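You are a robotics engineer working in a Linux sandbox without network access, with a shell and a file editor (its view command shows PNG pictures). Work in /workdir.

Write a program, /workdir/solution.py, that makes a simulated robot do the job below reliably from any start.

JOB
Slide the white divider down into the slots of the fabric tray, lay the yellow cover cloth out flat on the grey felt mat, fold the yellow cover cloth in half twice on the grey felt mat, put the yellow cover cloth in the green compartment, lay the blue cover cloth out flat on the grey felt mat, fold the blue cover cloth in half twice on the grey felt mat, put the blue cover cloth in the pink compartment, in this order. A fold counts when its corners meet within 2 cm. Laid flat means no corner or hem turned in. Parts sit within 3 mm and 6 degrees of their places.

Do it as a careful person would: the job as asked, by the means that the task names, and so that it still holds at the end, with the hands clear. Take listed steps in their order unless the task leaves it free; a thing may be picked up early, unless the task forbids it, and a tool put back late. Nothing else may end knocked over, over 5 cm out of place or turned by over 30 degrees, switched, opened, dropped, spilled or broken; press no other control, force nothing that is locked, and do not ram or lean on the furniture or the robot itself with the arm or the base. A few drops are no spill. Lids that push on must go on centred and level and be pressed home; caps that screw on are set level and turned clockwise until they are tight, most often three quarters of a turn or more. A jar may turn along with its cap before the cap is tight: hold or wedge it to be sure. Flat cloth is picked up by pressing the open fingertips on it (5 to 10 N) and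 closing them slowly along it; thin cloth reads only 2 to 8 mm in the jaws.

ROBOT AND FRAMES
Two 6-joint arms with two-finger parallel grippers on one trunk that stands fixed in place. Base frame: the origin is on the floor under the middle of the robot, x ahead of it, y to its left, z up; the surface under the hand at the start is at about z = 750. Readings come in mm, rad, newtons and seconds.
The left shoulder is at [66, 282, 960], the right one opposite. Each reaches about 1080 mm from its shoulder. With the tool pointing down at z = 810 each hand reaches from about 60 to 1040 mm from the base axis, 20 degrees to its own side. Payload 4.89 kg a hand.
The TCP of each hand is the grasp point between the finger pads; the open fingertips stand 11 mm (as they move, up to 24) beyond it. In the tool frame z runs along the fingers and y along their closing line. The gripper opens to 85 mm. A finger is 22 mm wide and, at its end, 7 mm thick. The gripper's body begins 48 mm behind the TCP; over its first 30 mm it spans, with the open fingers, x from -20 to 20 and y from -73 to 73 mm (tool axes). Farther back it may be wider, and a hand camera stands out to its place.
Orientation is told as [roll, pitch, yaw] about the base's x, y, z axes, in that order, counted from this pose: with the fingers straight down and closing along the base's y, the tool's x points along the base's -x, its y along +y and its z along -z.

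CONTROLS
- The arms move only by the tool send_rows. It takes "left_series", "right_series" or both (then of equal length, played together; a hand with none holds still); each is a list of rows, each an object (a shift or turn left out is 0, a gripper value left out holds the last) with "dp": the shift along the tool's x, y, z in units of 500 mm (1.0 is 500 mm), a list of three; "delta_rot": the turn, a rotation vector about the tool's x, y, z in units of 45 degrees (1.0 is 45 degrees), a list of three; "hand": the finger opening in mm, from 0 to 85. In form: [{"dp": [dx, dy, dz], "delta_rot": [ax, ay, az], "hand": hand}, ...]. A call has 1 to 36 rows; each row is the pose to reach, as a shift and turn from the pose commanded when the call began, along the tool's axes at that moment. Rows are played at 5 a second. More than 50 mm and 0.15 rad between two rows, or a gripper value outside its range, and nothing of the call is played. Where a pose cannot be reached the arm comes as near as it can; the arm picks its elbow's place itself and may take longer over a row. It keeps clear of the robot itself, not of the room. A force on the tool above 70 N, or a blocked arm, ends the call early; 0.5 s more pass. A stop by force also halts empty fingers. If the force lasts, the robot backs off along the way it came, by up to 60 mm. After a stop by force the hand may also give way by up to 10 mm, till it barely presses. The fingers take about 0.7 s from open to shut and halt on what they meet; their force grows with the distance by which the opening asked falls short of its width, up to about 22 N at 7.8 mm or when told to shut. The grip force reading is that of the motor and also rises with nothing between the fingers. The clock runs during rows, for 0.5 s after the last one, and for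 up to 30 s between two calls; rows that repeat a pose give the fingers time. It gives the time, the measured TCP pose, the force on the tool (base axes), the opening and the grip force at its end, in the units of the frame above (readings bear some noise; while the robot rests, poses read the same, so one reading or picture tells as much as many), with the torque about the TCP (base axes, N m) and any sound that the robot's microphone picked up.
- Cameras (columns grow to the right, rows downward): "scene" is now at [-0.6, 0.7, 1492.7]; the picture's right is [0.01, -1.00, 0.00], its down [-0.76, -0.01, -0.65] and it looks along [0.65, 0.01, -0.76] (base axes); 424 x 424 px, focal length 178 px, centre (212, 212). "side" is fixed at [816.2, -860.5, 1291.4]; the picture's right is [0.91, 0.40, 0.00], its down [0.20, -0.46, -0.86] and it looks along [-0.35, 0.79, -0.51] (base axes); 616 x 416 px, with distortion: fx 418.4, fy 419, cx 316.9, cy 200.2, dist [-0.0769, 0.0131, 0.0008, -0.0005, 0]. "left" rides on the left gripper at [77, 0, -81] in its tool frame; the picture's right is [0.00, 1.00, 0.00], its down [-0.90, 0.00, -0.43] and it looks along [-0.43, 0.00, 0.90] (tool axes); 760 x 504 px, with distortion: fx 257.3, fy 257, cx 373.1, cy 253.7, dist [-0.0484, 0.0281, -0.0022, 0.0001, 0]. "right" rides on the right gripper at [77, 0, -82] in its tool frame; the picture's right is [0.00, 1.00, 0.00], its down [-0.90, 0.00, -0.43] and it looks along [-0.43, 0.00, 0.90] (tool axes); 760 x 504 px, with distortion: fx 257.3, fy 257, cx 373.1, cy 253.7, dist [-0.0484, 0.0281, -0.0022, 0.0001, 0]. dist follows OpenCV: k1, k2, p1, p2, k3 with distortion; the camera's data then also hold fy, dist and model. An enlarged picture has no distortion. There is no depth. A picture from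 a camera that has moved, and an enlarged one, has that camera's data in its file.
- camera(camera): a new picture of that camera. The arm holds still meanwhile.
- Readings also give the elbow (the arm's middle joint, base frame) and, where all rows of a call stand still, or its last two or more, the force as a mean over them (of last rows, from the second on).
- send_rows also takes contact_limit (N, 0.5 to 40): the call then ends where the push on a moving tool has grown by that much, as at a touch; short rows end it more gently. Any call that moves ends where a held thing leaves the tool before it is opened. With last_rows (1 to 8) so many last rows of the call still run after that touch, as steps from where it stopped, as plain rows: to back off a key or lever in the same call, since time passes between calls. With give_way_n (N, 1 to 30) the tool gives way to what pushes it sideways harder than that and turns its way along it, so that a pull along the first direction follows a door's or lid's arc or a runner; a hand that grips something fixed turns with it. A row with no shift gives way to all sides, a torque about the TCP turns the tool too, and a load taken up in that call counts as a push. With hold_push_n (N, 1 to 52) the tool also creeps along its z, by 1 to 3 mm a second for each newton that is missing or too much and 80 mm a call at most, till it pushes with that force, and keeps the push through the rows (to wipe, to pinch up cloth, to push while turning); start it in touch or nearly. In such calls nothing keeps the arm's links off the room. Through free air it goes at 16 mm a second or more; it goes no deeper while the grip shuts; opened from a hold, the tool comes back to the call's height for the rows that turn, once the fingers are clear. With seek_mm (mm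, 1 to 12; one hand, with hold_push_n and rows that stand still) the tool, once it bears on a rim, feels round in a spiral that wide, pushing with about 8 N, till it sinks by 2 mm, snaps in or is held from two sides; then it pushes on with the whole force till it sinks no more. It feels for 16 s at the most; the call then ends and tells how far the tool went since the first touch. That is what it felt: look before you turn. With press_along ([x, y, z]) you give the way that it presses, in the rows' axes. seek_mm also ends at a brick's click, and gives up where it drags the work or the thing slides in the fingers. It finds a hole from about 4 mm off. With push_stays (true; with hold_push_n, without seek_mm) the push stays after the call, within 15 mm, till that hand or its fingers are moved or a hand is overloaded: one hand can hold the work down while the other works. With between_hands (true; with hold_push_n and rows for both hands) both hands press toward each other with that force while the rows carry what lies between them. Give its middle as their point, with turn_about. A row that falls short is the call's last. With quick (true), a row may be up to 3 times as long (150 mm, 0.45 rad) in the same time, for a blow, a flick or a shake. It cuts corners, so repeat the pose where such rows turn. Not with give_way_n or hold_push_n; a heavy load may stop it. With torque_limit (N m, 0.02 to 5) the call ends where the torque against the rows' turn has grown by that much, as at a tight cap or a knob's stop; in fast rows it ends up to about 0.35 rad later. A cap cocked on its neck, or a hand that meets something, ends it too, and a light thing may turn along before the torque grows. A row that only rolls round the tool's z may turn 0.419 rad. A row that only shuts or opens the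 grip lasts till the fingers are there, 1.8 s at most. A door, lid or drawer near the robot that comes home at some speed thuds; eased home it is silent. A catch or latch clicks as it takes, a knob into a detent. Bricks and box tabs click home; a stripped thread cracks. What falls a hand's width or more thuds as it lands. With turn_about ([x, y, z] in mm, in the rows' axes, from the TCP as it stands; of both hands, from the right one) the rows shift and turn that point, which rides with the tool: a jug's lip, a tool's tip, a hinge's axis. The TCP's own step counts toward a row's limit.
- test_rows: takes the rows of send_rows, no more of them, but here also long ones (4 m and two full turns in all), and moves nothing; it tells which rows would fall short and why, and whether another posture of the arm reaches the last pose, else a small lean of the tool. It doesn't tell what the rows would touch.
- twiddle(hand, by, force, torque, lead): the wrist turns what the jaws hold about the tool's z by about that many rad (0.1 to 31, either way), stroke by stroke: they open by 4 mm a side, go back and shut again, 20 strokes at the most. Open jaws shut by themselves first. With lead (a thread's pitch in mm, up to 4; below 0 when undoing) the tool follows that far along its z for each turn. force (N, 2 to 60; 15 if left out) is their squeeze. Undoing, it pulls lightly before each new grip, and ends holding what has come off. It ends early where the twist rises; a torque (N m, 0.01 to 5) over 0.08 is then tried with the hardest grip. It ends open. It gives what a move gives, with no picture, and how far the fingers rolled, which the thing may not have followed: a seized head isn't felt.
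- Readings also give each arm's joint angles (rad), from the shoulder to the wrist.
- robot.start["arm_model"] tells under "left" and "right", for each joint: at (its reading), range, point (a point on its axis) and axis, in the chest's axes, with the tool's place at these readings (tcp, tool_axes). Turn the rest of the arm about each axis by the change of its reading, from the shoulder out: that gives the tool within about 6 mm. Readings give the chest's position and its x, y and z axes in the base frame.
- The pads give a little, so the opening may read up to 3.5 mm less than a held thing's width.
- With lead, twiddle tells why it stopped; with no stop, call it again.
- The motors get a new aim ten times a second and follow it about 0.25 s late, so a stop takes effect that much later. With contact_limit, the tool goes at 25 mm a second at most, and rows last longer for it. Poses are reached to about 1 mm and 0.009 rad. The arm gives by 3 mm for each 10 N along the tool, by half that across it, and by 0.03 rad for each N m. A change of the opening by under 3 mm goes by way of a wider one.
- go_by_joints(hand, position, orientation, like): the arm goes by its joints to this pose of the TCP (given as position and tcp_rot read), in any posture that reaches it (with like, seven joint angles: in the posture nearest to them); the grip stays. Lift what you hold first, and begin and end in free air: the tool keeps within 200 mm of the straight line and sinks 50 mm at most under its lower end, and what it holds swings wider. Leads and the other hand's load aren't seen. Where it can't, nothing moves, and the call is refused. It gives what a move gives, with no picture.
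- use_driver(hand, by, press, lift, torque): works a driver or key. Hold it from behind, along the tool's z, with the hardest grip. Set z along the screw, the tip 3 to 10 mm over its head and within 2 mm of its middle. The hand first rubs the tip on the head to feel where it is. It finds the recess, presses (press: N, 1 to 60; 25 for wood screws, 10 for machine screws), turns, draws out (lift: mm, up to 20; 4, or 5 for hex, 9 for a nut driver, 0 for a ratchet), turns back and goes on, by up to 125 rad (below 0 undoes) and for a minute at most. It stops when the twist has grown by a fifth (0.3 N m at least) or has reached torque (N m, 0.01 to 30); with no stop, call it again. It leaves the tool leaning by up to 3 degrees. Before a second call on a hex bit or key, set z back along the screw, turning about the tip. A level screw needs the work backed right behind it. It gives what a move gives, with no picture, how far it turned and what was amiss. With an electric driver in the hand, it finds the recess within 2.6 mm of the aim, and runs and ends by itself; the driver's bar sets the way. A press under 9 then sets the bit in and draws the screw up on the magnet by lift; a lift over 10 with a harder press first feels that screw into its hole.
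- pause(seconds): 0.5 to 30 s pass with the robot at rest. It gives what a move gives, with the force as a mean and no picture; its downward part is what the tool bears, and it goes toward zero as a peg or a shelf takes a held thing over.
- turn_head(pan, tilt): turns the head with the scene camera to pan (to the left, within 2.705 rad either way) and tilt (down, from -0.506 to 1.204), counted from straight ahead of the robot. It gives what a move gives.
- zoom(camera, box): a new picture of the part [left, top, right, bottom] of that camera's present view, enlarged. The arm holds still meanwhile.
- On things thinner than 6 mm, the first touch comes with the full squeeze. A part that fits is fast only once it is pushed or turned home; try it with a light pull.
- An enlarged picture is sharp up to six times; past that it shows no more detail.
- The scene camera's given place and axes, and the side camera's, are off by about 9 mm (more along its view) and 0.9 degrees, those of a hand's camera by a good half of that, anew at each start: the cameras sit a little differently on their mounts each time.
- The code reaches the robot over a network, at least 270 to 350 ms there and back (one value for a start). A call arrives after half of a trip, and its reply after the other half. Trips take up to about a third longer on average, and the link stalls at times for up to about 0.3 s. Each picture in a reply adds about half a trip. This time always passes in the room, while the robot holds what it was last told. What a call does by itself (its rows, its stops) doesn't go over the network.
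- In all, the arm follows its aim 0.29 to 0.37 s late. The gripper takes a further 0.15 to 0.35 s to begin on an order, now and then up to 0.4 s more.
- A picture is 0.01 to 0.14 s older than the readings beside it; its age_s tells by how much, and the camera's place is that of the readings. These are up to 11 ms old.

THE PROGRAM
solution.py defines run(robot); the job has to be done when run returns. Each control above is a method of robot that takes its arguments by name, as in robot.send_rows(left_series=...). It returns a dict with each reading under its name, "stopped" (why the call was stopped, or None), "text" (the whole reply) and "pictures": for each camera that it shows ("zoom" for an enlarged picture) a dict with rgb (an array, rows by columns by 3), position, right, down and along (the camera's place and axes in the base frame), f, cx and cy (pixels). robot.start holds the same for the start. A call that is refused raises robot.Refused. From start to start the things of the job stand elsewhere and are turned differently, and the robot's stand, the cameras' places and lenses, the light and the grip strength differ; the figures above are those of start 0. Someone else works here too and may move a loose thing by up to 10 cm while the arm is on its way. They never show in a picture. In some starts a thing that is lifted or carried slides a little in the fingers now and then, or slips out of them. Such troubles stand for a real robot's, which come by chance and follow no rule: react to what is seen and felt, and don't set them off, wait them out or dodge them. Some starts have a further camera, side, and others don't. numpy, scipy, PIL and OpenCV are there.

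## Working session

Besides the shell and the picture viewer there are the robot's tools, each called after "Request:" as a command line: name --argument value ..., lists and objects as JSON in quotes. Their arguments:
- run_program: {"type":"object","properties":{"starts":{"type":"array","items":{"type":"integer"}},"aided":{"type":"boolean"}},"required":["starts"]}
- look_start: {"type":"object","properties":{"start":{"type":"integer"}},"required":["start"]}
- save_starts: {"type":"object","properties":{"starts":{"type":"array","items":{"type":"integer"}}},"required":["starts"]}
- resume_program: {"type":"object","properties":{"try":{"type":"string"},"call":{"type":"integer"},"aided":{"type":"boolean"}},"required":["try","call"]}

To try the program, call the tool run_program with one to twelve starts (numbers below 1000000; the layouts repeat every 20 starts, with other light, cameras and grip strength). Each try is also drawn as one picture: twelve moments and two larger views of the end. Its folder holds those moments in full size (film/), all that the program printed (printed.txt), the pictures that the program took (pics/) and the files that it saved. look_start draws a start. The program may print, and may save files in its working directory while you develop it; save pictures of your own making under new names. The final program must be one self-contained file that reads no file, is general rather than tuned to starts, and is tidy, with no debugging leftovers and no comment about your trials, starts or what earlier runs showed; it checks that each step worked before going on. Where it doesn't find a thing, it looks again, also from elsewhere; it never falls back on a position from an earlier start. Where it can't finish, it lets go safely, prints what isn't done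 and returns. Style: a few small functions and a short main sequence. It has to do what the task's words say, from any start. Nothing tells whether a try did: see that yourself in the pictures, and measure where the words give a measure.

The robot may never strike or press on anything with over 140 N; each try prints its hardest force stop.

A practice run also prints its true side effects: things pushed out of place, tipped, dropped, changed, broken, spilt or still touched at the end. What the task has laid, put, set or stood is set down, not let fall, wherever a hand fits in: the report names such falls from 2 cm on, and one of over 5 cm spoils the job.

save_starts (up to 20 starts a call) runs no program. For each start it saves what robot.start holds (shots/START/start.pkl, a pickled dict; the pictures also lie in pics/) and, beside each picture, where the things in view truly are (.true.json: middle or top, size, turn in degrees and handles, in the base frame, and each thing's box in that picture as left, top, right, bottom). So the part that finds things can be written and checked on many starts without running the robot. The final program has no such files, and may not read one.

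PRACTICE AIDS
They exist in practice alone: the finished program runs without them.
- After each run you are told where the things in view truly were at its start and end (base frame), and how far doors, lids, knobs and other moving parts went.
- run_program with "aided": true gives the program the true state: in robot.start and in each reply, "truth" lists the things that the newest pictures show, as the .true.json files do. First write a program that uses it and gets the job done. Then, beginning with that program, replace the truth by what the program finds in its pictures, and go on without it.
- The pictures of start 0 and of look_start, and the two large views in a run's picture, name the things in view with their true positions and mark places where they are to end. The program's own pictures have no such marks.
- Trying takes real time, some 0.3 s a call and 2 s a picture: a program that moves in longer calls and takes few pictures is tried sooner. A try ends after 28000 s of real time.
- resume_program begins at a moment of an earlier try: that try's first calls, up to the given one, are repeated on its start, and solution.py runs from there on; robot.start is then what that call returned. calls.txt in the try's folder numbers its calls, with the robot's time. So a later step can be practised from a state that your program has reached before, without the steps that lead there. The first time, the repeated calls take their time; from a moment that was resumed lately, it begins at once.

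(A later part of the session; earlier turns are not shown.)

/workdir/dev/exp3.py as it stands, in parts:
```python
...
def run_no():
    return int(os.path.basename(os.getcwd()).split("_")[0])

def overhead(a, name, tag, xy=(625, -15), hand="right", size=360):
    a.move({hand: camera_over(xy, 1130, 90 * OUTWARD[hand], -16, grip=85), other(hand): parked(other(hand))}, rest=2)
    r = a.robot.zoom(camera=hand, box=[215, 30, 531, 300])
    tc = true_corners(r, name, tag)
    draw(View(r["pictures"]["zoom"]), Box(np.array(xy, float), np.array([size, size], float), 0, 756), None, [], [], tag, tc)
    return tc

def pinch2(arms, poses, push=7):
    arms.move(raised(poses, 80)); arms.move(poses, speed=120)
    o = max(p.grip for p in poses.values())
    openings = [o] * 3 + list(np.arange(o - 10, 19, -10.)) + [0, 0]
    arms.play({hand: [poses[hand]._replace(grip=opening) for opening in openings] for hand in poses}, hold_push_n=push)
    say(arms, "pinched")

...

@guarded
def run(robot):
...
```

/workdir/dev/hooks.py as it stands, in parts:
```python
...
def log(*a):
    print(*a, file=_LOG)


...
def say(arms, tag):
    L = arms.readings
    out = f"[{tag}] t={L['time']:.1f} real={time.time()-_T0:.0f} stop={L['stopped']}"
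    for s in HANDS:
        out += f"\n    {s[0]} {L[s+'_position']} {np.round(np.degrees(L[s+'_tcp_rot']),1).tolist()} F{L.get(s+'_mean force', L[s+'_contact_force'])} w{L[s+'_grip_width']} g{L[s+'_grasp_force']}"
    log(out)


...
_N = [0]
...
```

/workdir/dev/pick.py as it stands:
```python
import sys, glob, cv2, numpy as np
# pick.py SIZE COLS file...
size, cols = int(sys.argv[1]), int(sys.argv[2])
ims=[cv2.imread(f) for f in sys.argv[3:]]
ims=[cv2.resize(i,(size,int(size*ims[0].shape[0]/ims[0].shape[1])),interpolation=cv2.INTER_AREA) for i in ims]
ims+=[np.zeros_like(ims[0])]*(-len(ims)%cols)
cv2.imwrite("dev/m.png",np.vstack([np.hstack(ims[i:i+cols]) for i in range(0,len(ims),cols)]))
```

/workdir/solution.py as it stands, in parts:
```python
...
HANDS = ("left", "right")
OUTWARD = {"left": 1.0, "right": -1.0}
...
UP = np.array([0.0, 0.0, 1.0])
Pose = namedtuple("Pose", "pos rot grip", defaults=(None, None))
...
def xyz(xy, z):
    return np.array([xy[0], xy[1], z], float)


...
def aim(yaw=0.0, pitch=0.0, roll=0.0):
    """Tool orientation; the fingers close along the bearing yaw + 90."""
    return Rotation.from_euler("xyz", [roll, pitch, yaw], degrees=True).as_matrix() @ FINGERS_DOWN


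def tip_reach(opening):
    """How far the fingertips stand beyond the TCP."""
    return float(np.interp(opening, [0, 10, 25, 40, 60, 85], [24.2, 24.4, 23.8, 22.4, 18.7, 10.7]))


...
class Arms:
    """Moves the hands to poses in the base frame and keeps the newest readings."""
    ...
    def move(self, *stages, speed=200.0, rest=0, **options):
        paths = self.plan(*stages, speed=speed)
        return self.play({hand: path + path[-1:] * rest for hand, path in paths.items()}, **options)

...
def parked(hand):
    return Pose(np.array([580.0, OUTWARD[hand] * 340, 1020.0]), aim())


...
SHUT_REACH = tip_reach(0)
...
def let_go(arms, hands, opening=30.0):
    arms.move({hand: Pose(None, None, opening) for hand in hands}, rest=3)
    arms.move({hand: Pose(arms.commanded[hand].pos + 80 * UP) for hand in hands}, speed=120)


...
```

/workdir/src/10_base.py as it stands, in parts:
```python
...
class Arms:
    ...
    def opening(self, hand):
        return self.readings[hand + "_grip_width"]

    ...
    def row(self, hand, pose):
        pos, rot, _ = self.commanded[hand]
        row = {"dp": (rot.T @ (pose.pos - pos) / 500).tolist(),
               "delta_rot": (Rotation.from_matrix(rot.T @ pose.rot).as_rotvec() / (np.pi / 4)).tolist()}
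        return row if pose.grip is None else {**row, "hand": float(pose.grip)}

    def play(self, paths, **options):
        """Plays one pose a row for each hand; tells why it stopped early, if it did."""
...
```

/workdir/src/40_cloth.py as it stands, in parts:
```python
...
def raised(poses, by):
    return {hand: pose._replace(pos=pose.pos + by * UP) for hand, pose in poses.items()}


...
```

View /workdir/dev/m.png

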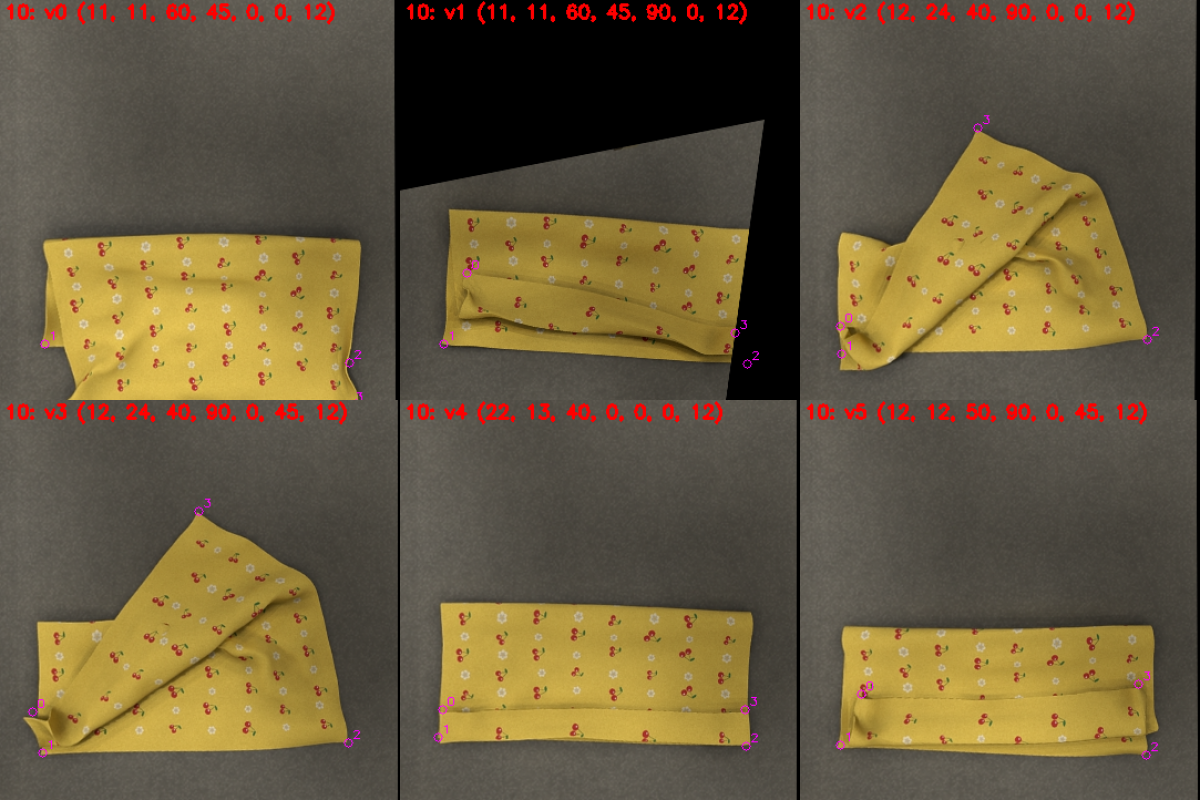

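```bash
cd /workdir && python3 - <<'EOF'
s=open('dev/exp3.py').read()
head=s[:s.index('@guarded')]
open('dev/lib3.py','w').write(head)
EOF
cat > dev/e4.py <<'EOF'
def lay(a, ends, way, hang, rel):
    """hang: length of hanging cloth"""
    w = np.r_[way, 0]
    top = {h: p._replace(pos=p.pos - w * (hang + 50) + UP * (hang + 12 - rel)) for h, p in ends.items()}
    a.move(top, speed=120, rest=4)
    a.robot.zoom(camera="side", box=[270, 120, 500, 290])
    a.move(ends, speed=90, rest=1)
    say(a, "laid")
    let_go(a, ends)

def spreadof(tc):
    return np.linalg.norm(tc[:, None] - tc, axis=2).max().round()

@guarded
def run(robot):
    a = Arms(robot)
    tc = np.array([[489, -153], [761, -156], [763, 117], [497, 123.]])
    o = 40
    mids = {"right": tc[:2].mean(0) + [0, 13], "left": tc[2:].mean(0) - [0, 13]}
    poses = {h: Pose(xyz(mids[h], 755.5 + tip_reach(o) + 2), aim(90 * OUTWARD[h]), o) for h in HANDS}
    a.move({h: parked(h) for h in HANDS})
    pinch2(a, poses)
    a.move({h: Pose(p.pos + 150 * UP - [0, 2 * OUTWARD[h], 0], p.rot, 0) for h, p in poses.items()}, speed=100)
    say(a, "lifted")
    ends = {h: Pose(np.array([695, p.pos[1] - 2 * OUTWARD[h], 754 + SHUT_REACH + 12]), p.rot, 0) for h, p in poses.items()}
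    lay(a, ends, np.array([1., 0]), 139, 12)
    tc = overhead(a, "yellow", "fold1")
    log("GAPS", np.linalg.norm(tc[0] - tc[1]).round(), np.linalg.norm(tc[2] - tc[3]).round())
    c = tc[:, :2].mean(0) + [69, 0]
    poses = {"right": Pose(xyz(c, 758 + tip_reach(o) + 2), aim(0), o)}
    pinch2(a, poses)
    a.move({h: Pose(p.pos + 150 * UP, p.rot, 0) for h, p in poses.items()}, speed=100)
    say(a, "lifted")
    ends = {h: Pose(np.array([p.pos[0], -85, 754 + SHUT_REACH + 12]), p.rot, 0) for h, p in poses.items()}
    lay(a, ends, np.array([0., -1]), 139, 12)
    tc = overhead(a, "yellow", "fold2")
    log("SPREAD", spreadof(tc))
EOF
cat > dev/build.sh <<'EOF'
#!/bin/bash
cd /workdir; cat src/[1-8]*.py dev/hooks.py "$@" > solution.py; python3 -m py_compile solution.py
EOF
dev/build.sh dev/lib3.py dev/e4.py
```

```text
(no output)
```

Request:
resume_program --try "016_start10" --call 72 --aided true

```text
start 10: the program ran to its end; ended at 291 s after 23 calls; force stops 0; side effects: none; picture: runs/023_start10/film.png
truly, at the start (base frame, mm): white divider middle [629.0, -497.0, 779.0], turned 21.0 degrees; yellow cover cloth middle [556.0, 307.0, 767.0], its own corners [[517.0, 301.0, 752.0], [540.0, 397.0, 751.0], [505.0, 247.0, 774.0], [600.0, 181.0, 751.0]], 27% lying open; grey felt mat top [625.0, -15.0, 754.0], turned -90.0 degrees; green compartment top [723.0, -315.0, 757.0], turned -90.0 degrees; blue cover cloth middle [750.0, 308.0, 766.0], its own corners [[645.0, 335.0, 751.0], [712.0, 268.0, 751.0], [785.0, 182.0, 751.0], [804.0, 389.0, 751.0]], 35% lying open; pink compartment top [544.0, -315.0, 757.0], turned -90.0 degrees; fabric tray middle [633.0, -315.0, 770.0], turned -90.0 degrees; slotted stand middle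 [629.0, -497.0, 760.0], turned -69.0 degrees; light switch rocker middle [1036.0, 200.0, 1143.0], turned to 7.0 degrees (shut -7.0, open 7.0)
truly, at the end (base frame, mm): white divider middle [629.0, -497.0, 779.0], turned 21.0 degrees; yellow cover cloth middle [647.0, -6.0, 766.0], its own corners [[580.0, 44.0, 755.0], [660.0, -8.0, 755.0], [639.0, 70.0, 760.0], [577.0, 41.0, 758.0]], 27% lying open; grey felt mat top [625.0, -15.0, 754.0], turned -90.0 degrees; green compartment top [723.0, -315.0, 757.0], turned -90.0 degrees; blue cover cloth middle [750.0, 308.0, 766.0], its own corners [[645.0, 335.0, 751.0], [712.0, 268.0, 751.0], [785.0, 182.0, 751.0], [804.0, 389.0, 751.0]], 35% lying open; pink compartment top [544.0, -315.0, 757.0], turned -90.0 degrees; fabric tray middle [633.0, -315.0, 770.0], turned -90.0 degrees
truly, parts that move: light switch rocker turns from -7 (shut) to 7 (open) degrees: 7 at the start, 7 to 7 on the way, 7 at the end
```

```bash
cd /workdir; d=runs/023_start10; cat $d/log.txt | cut -c1-200; ls $d/pics | grep png | tail -5; python3 dev/pick.py 500 2 $d/v0*.png $(ls $d/pics/*zoom*.png | tail -4 | sed -n '1p;3p')
```

```text
[pinched] t=235.6 real=34 stop=None
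    l [633.0, 106.7, 779.6] [-0.2, 0.5, 90.1] F[1.17, -0.37, 6.67] w3.1 g3.4
    r [625.3, -140.2, 779.7] [0.3, 0.3, -90.3] F[-1.0, 0.92, 6.76] w2.7 g4.0
[lifted] t=238.8 real=44 stop=None
    l [629.3, 104.4, 926.0] [0.4, -0.1, 90.1] F[0.3, -0.2, 0.1] w2.7 g2.5
    r [624.9, -139.2, 925.9] [-0.2, -0.2, -89.8] F[-0.2, -0.1, -0.4] w2.7 g3.5
[laid] t=247.2 real=65 stop=None
    l [696.4, 105.4, 791.8] [-0.2, -0.1, 89.6] F[-0.7, -0.4, -0.7] w2.7 g2.4
    r [695.3, -138.5, 791.3] [-0.1, 0.2, -90.2] F[0.6, -0.1, 0.1] w2.7 g3.8
   TRUTH fold1 yellow [[573, -158, 762], [578, -156, 755], [588, 118, 772], [576, 118, 764]] 0.5 top 773.0 sides [9, 275, 14, 276]
GAPS 9.0 14.0
[pinched] t=270.3 real=106 stop=None
    l [582.2, 339.2, 1021.8] [0.2, -0.3, -0.2] F[-0.04, -0.01, -0.03] w29.8 g0.1
    r [649.5, -19.8, 779.8] [0.4, -0.1, 0.1] F[0.0, 1.11, 6.86] w2.8 g4.6
[lifted] t=273.5 real=119 stop=None
    l [582.4, 339.2, 1021.7] [0.2, -0.2, -0.2] F[0.4, -0.3, -1.0] w29.8 g0.2
    r [649.1, -18.8, 929.8] [-0.2, 0.3, -0.4] F[-0.4, 0.6, -0.1] w2.4 g3.6
[laid] t=281.9 real=150 stop=None
    l [582.4, 339.2, 1021.7] [0.2, -0.2, -0.2] F[-0.6, 0.1, 0.1] w29.8 g0.0
    r [647.5, -85.6, 786.8] [-0.2, 0.4, -0.4] F[0.3, 0.6, 0.8] w2.4 g3.8
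   TRUTH fold2 yellow [[580, 44, 755], [660, -8, 755], [639, 70, 760], [577, 41, 758]] 0.27 top 809.0 sides [95, 81, 68, 5]
SPREAD 96.0
099_zoom.png
107_zoom.png
113_zoom.png
120_zoom.png
126_zoom.png
```

View /workdir/dev/m.png

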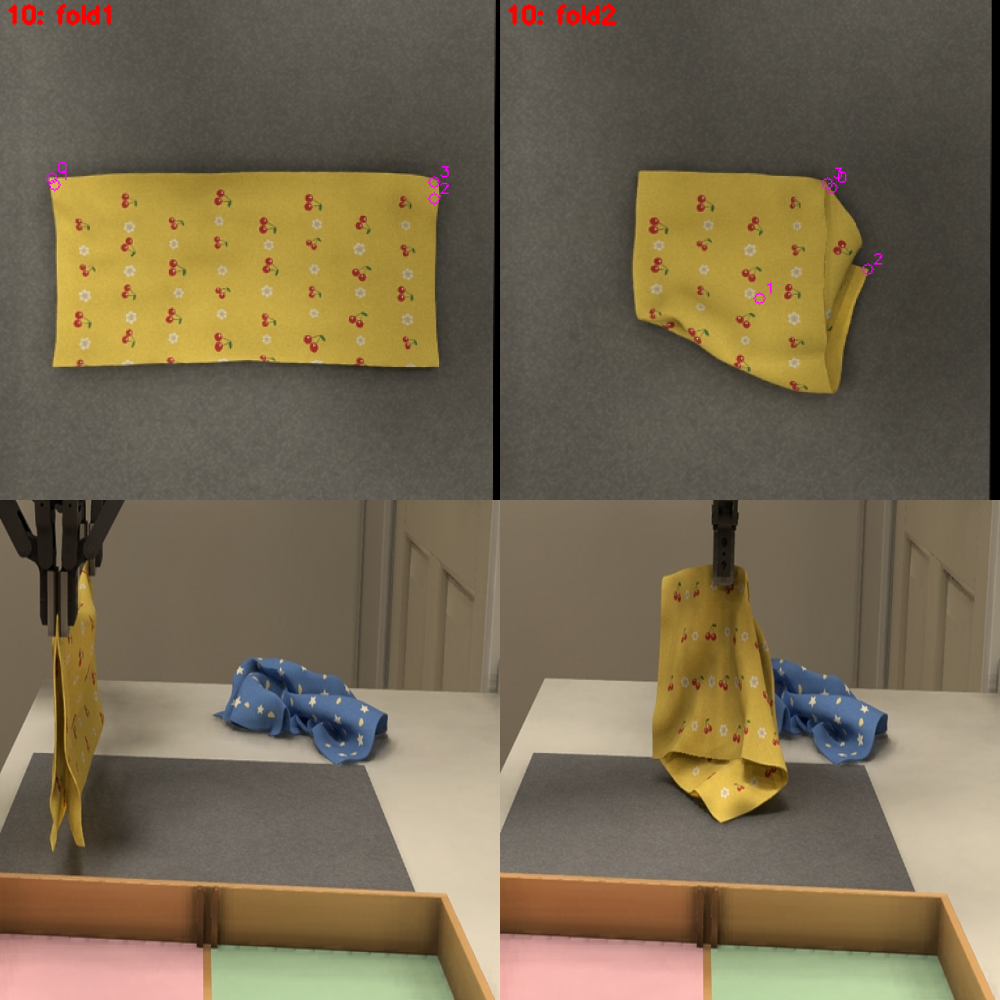

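```bash
cd /workdir && grep -n zoom runs/023_start10/calls.txt | tail -4; python3 - <<'EOF'
s=open('/workdir/dev/e4.py').read()
open('/workdir/dev/lib3.py','a').write(s[:s.index('@guarded')]+'''
def snap(a, hand, tag, box=(230, 130, 530, 400)):
    r = a.robot.zoom(camera=hand, box=list(box))
    im = np.ascontiguousarray(np.asarray(r["pictures"]["zoom"]["rgb"])[..., ::-1])
    im = cv2.resize(im, (460, 460))
    _N[0] += 1
    cv2.putText(im, tag, (4, 16), 0, 0.55, (0, 0, 255), 2)
    cv2.imwrite(f"v{_N[0]:02d}.png", im)

''')
EOF
cat > dev/e5.py <<'EOF'
@guarded
def run(robot):
    a = Arms(robot)
    h = "right"
    for y, dx, f, o in ((-20, 14, 11, 40), (62, 14, 22, 40), (-102, 14, 38, 40), (-20, 3, 10, 40), (62, 14, 10, 70), (-102, 14, 4, 40)):
        p = Pose(np.array([575 + dx, y, 757 + tip_reach(o) + 2]), aim(0), o)
        pinch2(a, {h: p}, f)
        a.move({h: Pose(p.pos + 28 * UP, p.rot, 0)}, speed=100, rest=1)
        snap(a, h, f"dx{dx} F{f} o{o} w{a.opening(h)}")
        a.move({h: Pose(p.pos + 3 * UP, p.rot, 0)}, speed=100)
        let_go(a, [h], o)
    overhead(a, "yellow", "after")
EOF
dev/build.sh dev/lib3.py dev/e5.py
```

```text
79:79 242.5 s zoom
84:84 256.2 s zoom
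90:90 277.2 s zoom
95:95 290.8 s zoom
```

Request:
resume_program --try "023_start10" --call 84 --aided true

```text
start 10: the program ran to its end; ended at 382 s after 50 calls; force stops 0; side effects: none; picture: runs/024_start10/film.png
truly, at the start (base frame, mm): white divider middle [629.0, -497.0, 779.0], turned 21.0 degrees; yellow cover cloth middle [556.0, 307.0, 767.0], its own corners [[517.0, 301.0, 752.0], [540.0, 397.0, 751.0], [505.0, 247.0, 774.0], [600.0, 181.0, 751.0]], 27% lying open; grey felt mat top [625.0, -15.0, 754.0], turned -90.0 degrees; green compartment top [723.0, -315.0, 757.0], turned -90.0 degrees; blue cover cloth middle [750.0, 308.0, 766.0], its own corners [[645.0, 335.0, 751.0], [712.0, 268.0, 751.0], [785.0, 182.0, 751.0], [804.0, 389.0, 751.0]], 35% lying open; pink compartment top [544.0, -315.0, 757.0], turned -90.0 degrees; fabric tray middle [633.0, -315.0, 770.0], turned -90.0 degrees; slotted stand middle [629.0, -497.0, 760.0], turned -69.0 degrees; light switch rocker middle [1036.0, 200.0, 1143.0], turned to 7.0 degrees (shut -7.0, open 7.0)
truly, at the end (base frame, mm): white divider middle [629.0, -497.0, 779.0], turned 21.0 degrees; yellow cover cloth middle [621.0, -16.0, 760.0], its own corners [[545.0, -109.0, 762.0], [567.0, -145.0, 756.0], [559.0, 79.0, 756.0], [548.0, 64.0, 755.0]], 47% lying open; grey felt mat top [625.0, -15.0, 754.0], turned -90.0 degrees; green compartment top [723.0, -315.0, 757.0], turned -90.0 degrees; blue cover cloth middle [750.0, 308.0, 766.0], its own corners [[645.0, 335.0, 751.0], [712.0, 268.0, 751.0], [785.0, 182.0, 751.0], [804.0, 389.0, 751.0]], 35% lying open; pink compartment top [544.0, -315.0, 757.0], turned -90.0 degrees; fabric tray middle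 [633.0, -315.0, 770.0], turned -90.0 degrees
truly, parts that move: light switch rocker turns from -7 (shut) to 7 (open) degrees: 7 at the start, 7 to 7 on the way, 7 at the end
```

```bash
cd /workdir; d=runs/024_start10; grep -v "^    l" $d/log.txt | cut -c1-200; python3 dev/pick.py 380 4 $d/v0*.png
```

```text
[pinched] t=270.2 real=102 stop=None
    r [589.8, -19.6, 780.3] [0.4, 0.2, 0.3] F[-0.13, 0.75, 10.85] w3.7 g5.4
[pinched] t=289.6 real=146 stop=None
    r [588.5, 63.1, 780.2] [0.4, -0.4, 0.3] F[-0.2, 0.75, 21.0] w6.7 g9.4
[pinched] t=310.6 real=195 stop=None
    r [592.4, -100.7, 779.9] [-0.3, -0.5, -0.1] F[-3.36, -1.72, 35.96] w6.8 g12.6
[pinched] t=330.9 real=239 stop=None
    r [579.3, -20.2, 780.4] [0.2, -0.2, 0.4] F[0.43, 0.89, 9.99] w3.5 g5.9
[pinched] t=348.2 real=283 stop=None
    r [591.2, 64.8, 780.2] [-0.1, -0.2, -0.2] F[-0.57, -2.99, 11.33] w7.5 g24.0
[pinched] t=369.1 real=330 stop=None
    r [590.0, -101.8, 780.5] [0.0, -0.2, 0.2] F[-0.09, 0.48, 4.17] w3.3 g3.5
   TRUTH after yellow [[545, -109, 762], [567, -145, 756], [559, 79, 756], [548, 64, 755]] 0.47 top 782.0 sides [43, 224, 19, 173]
```

View /workdir/dev/m.png

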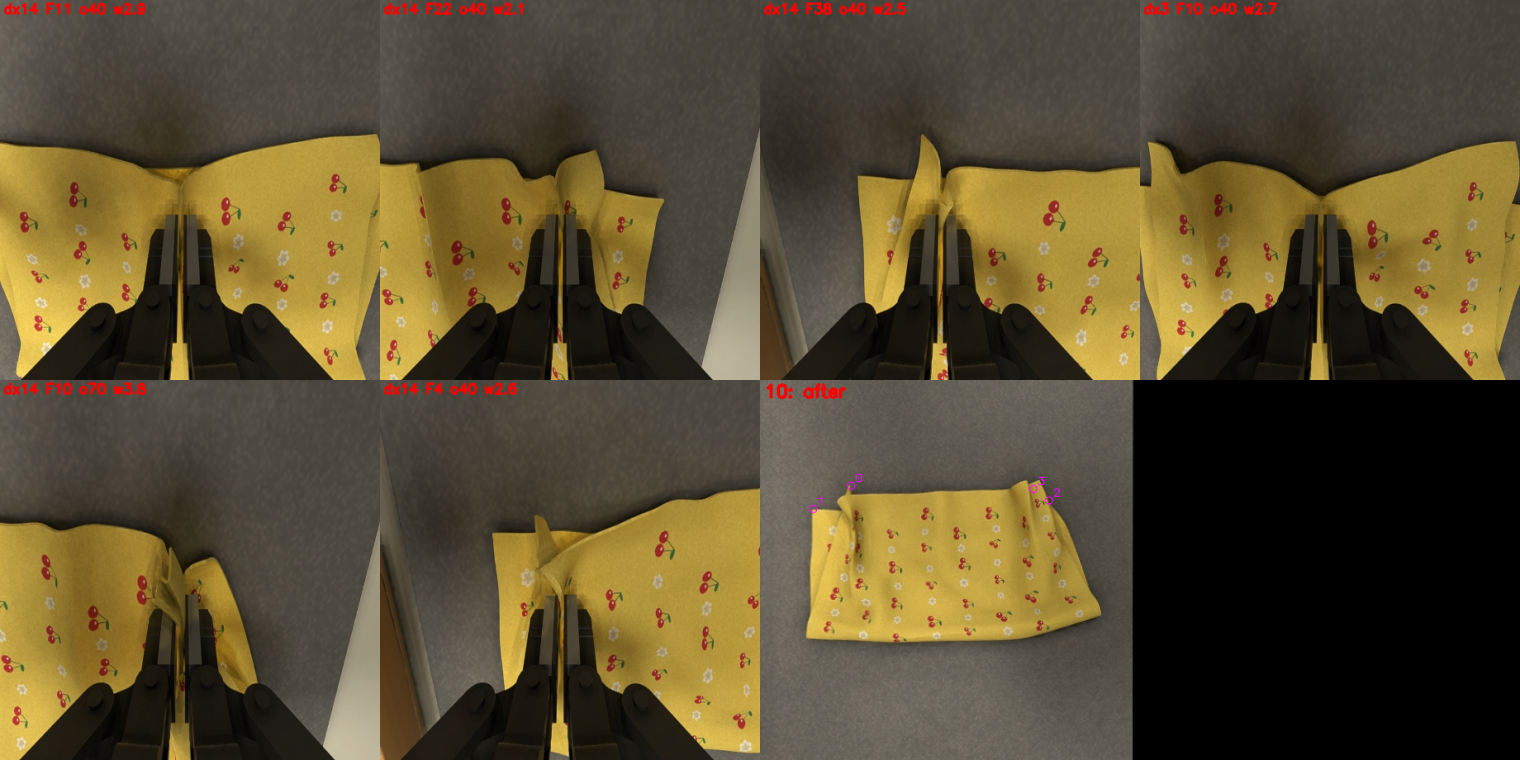

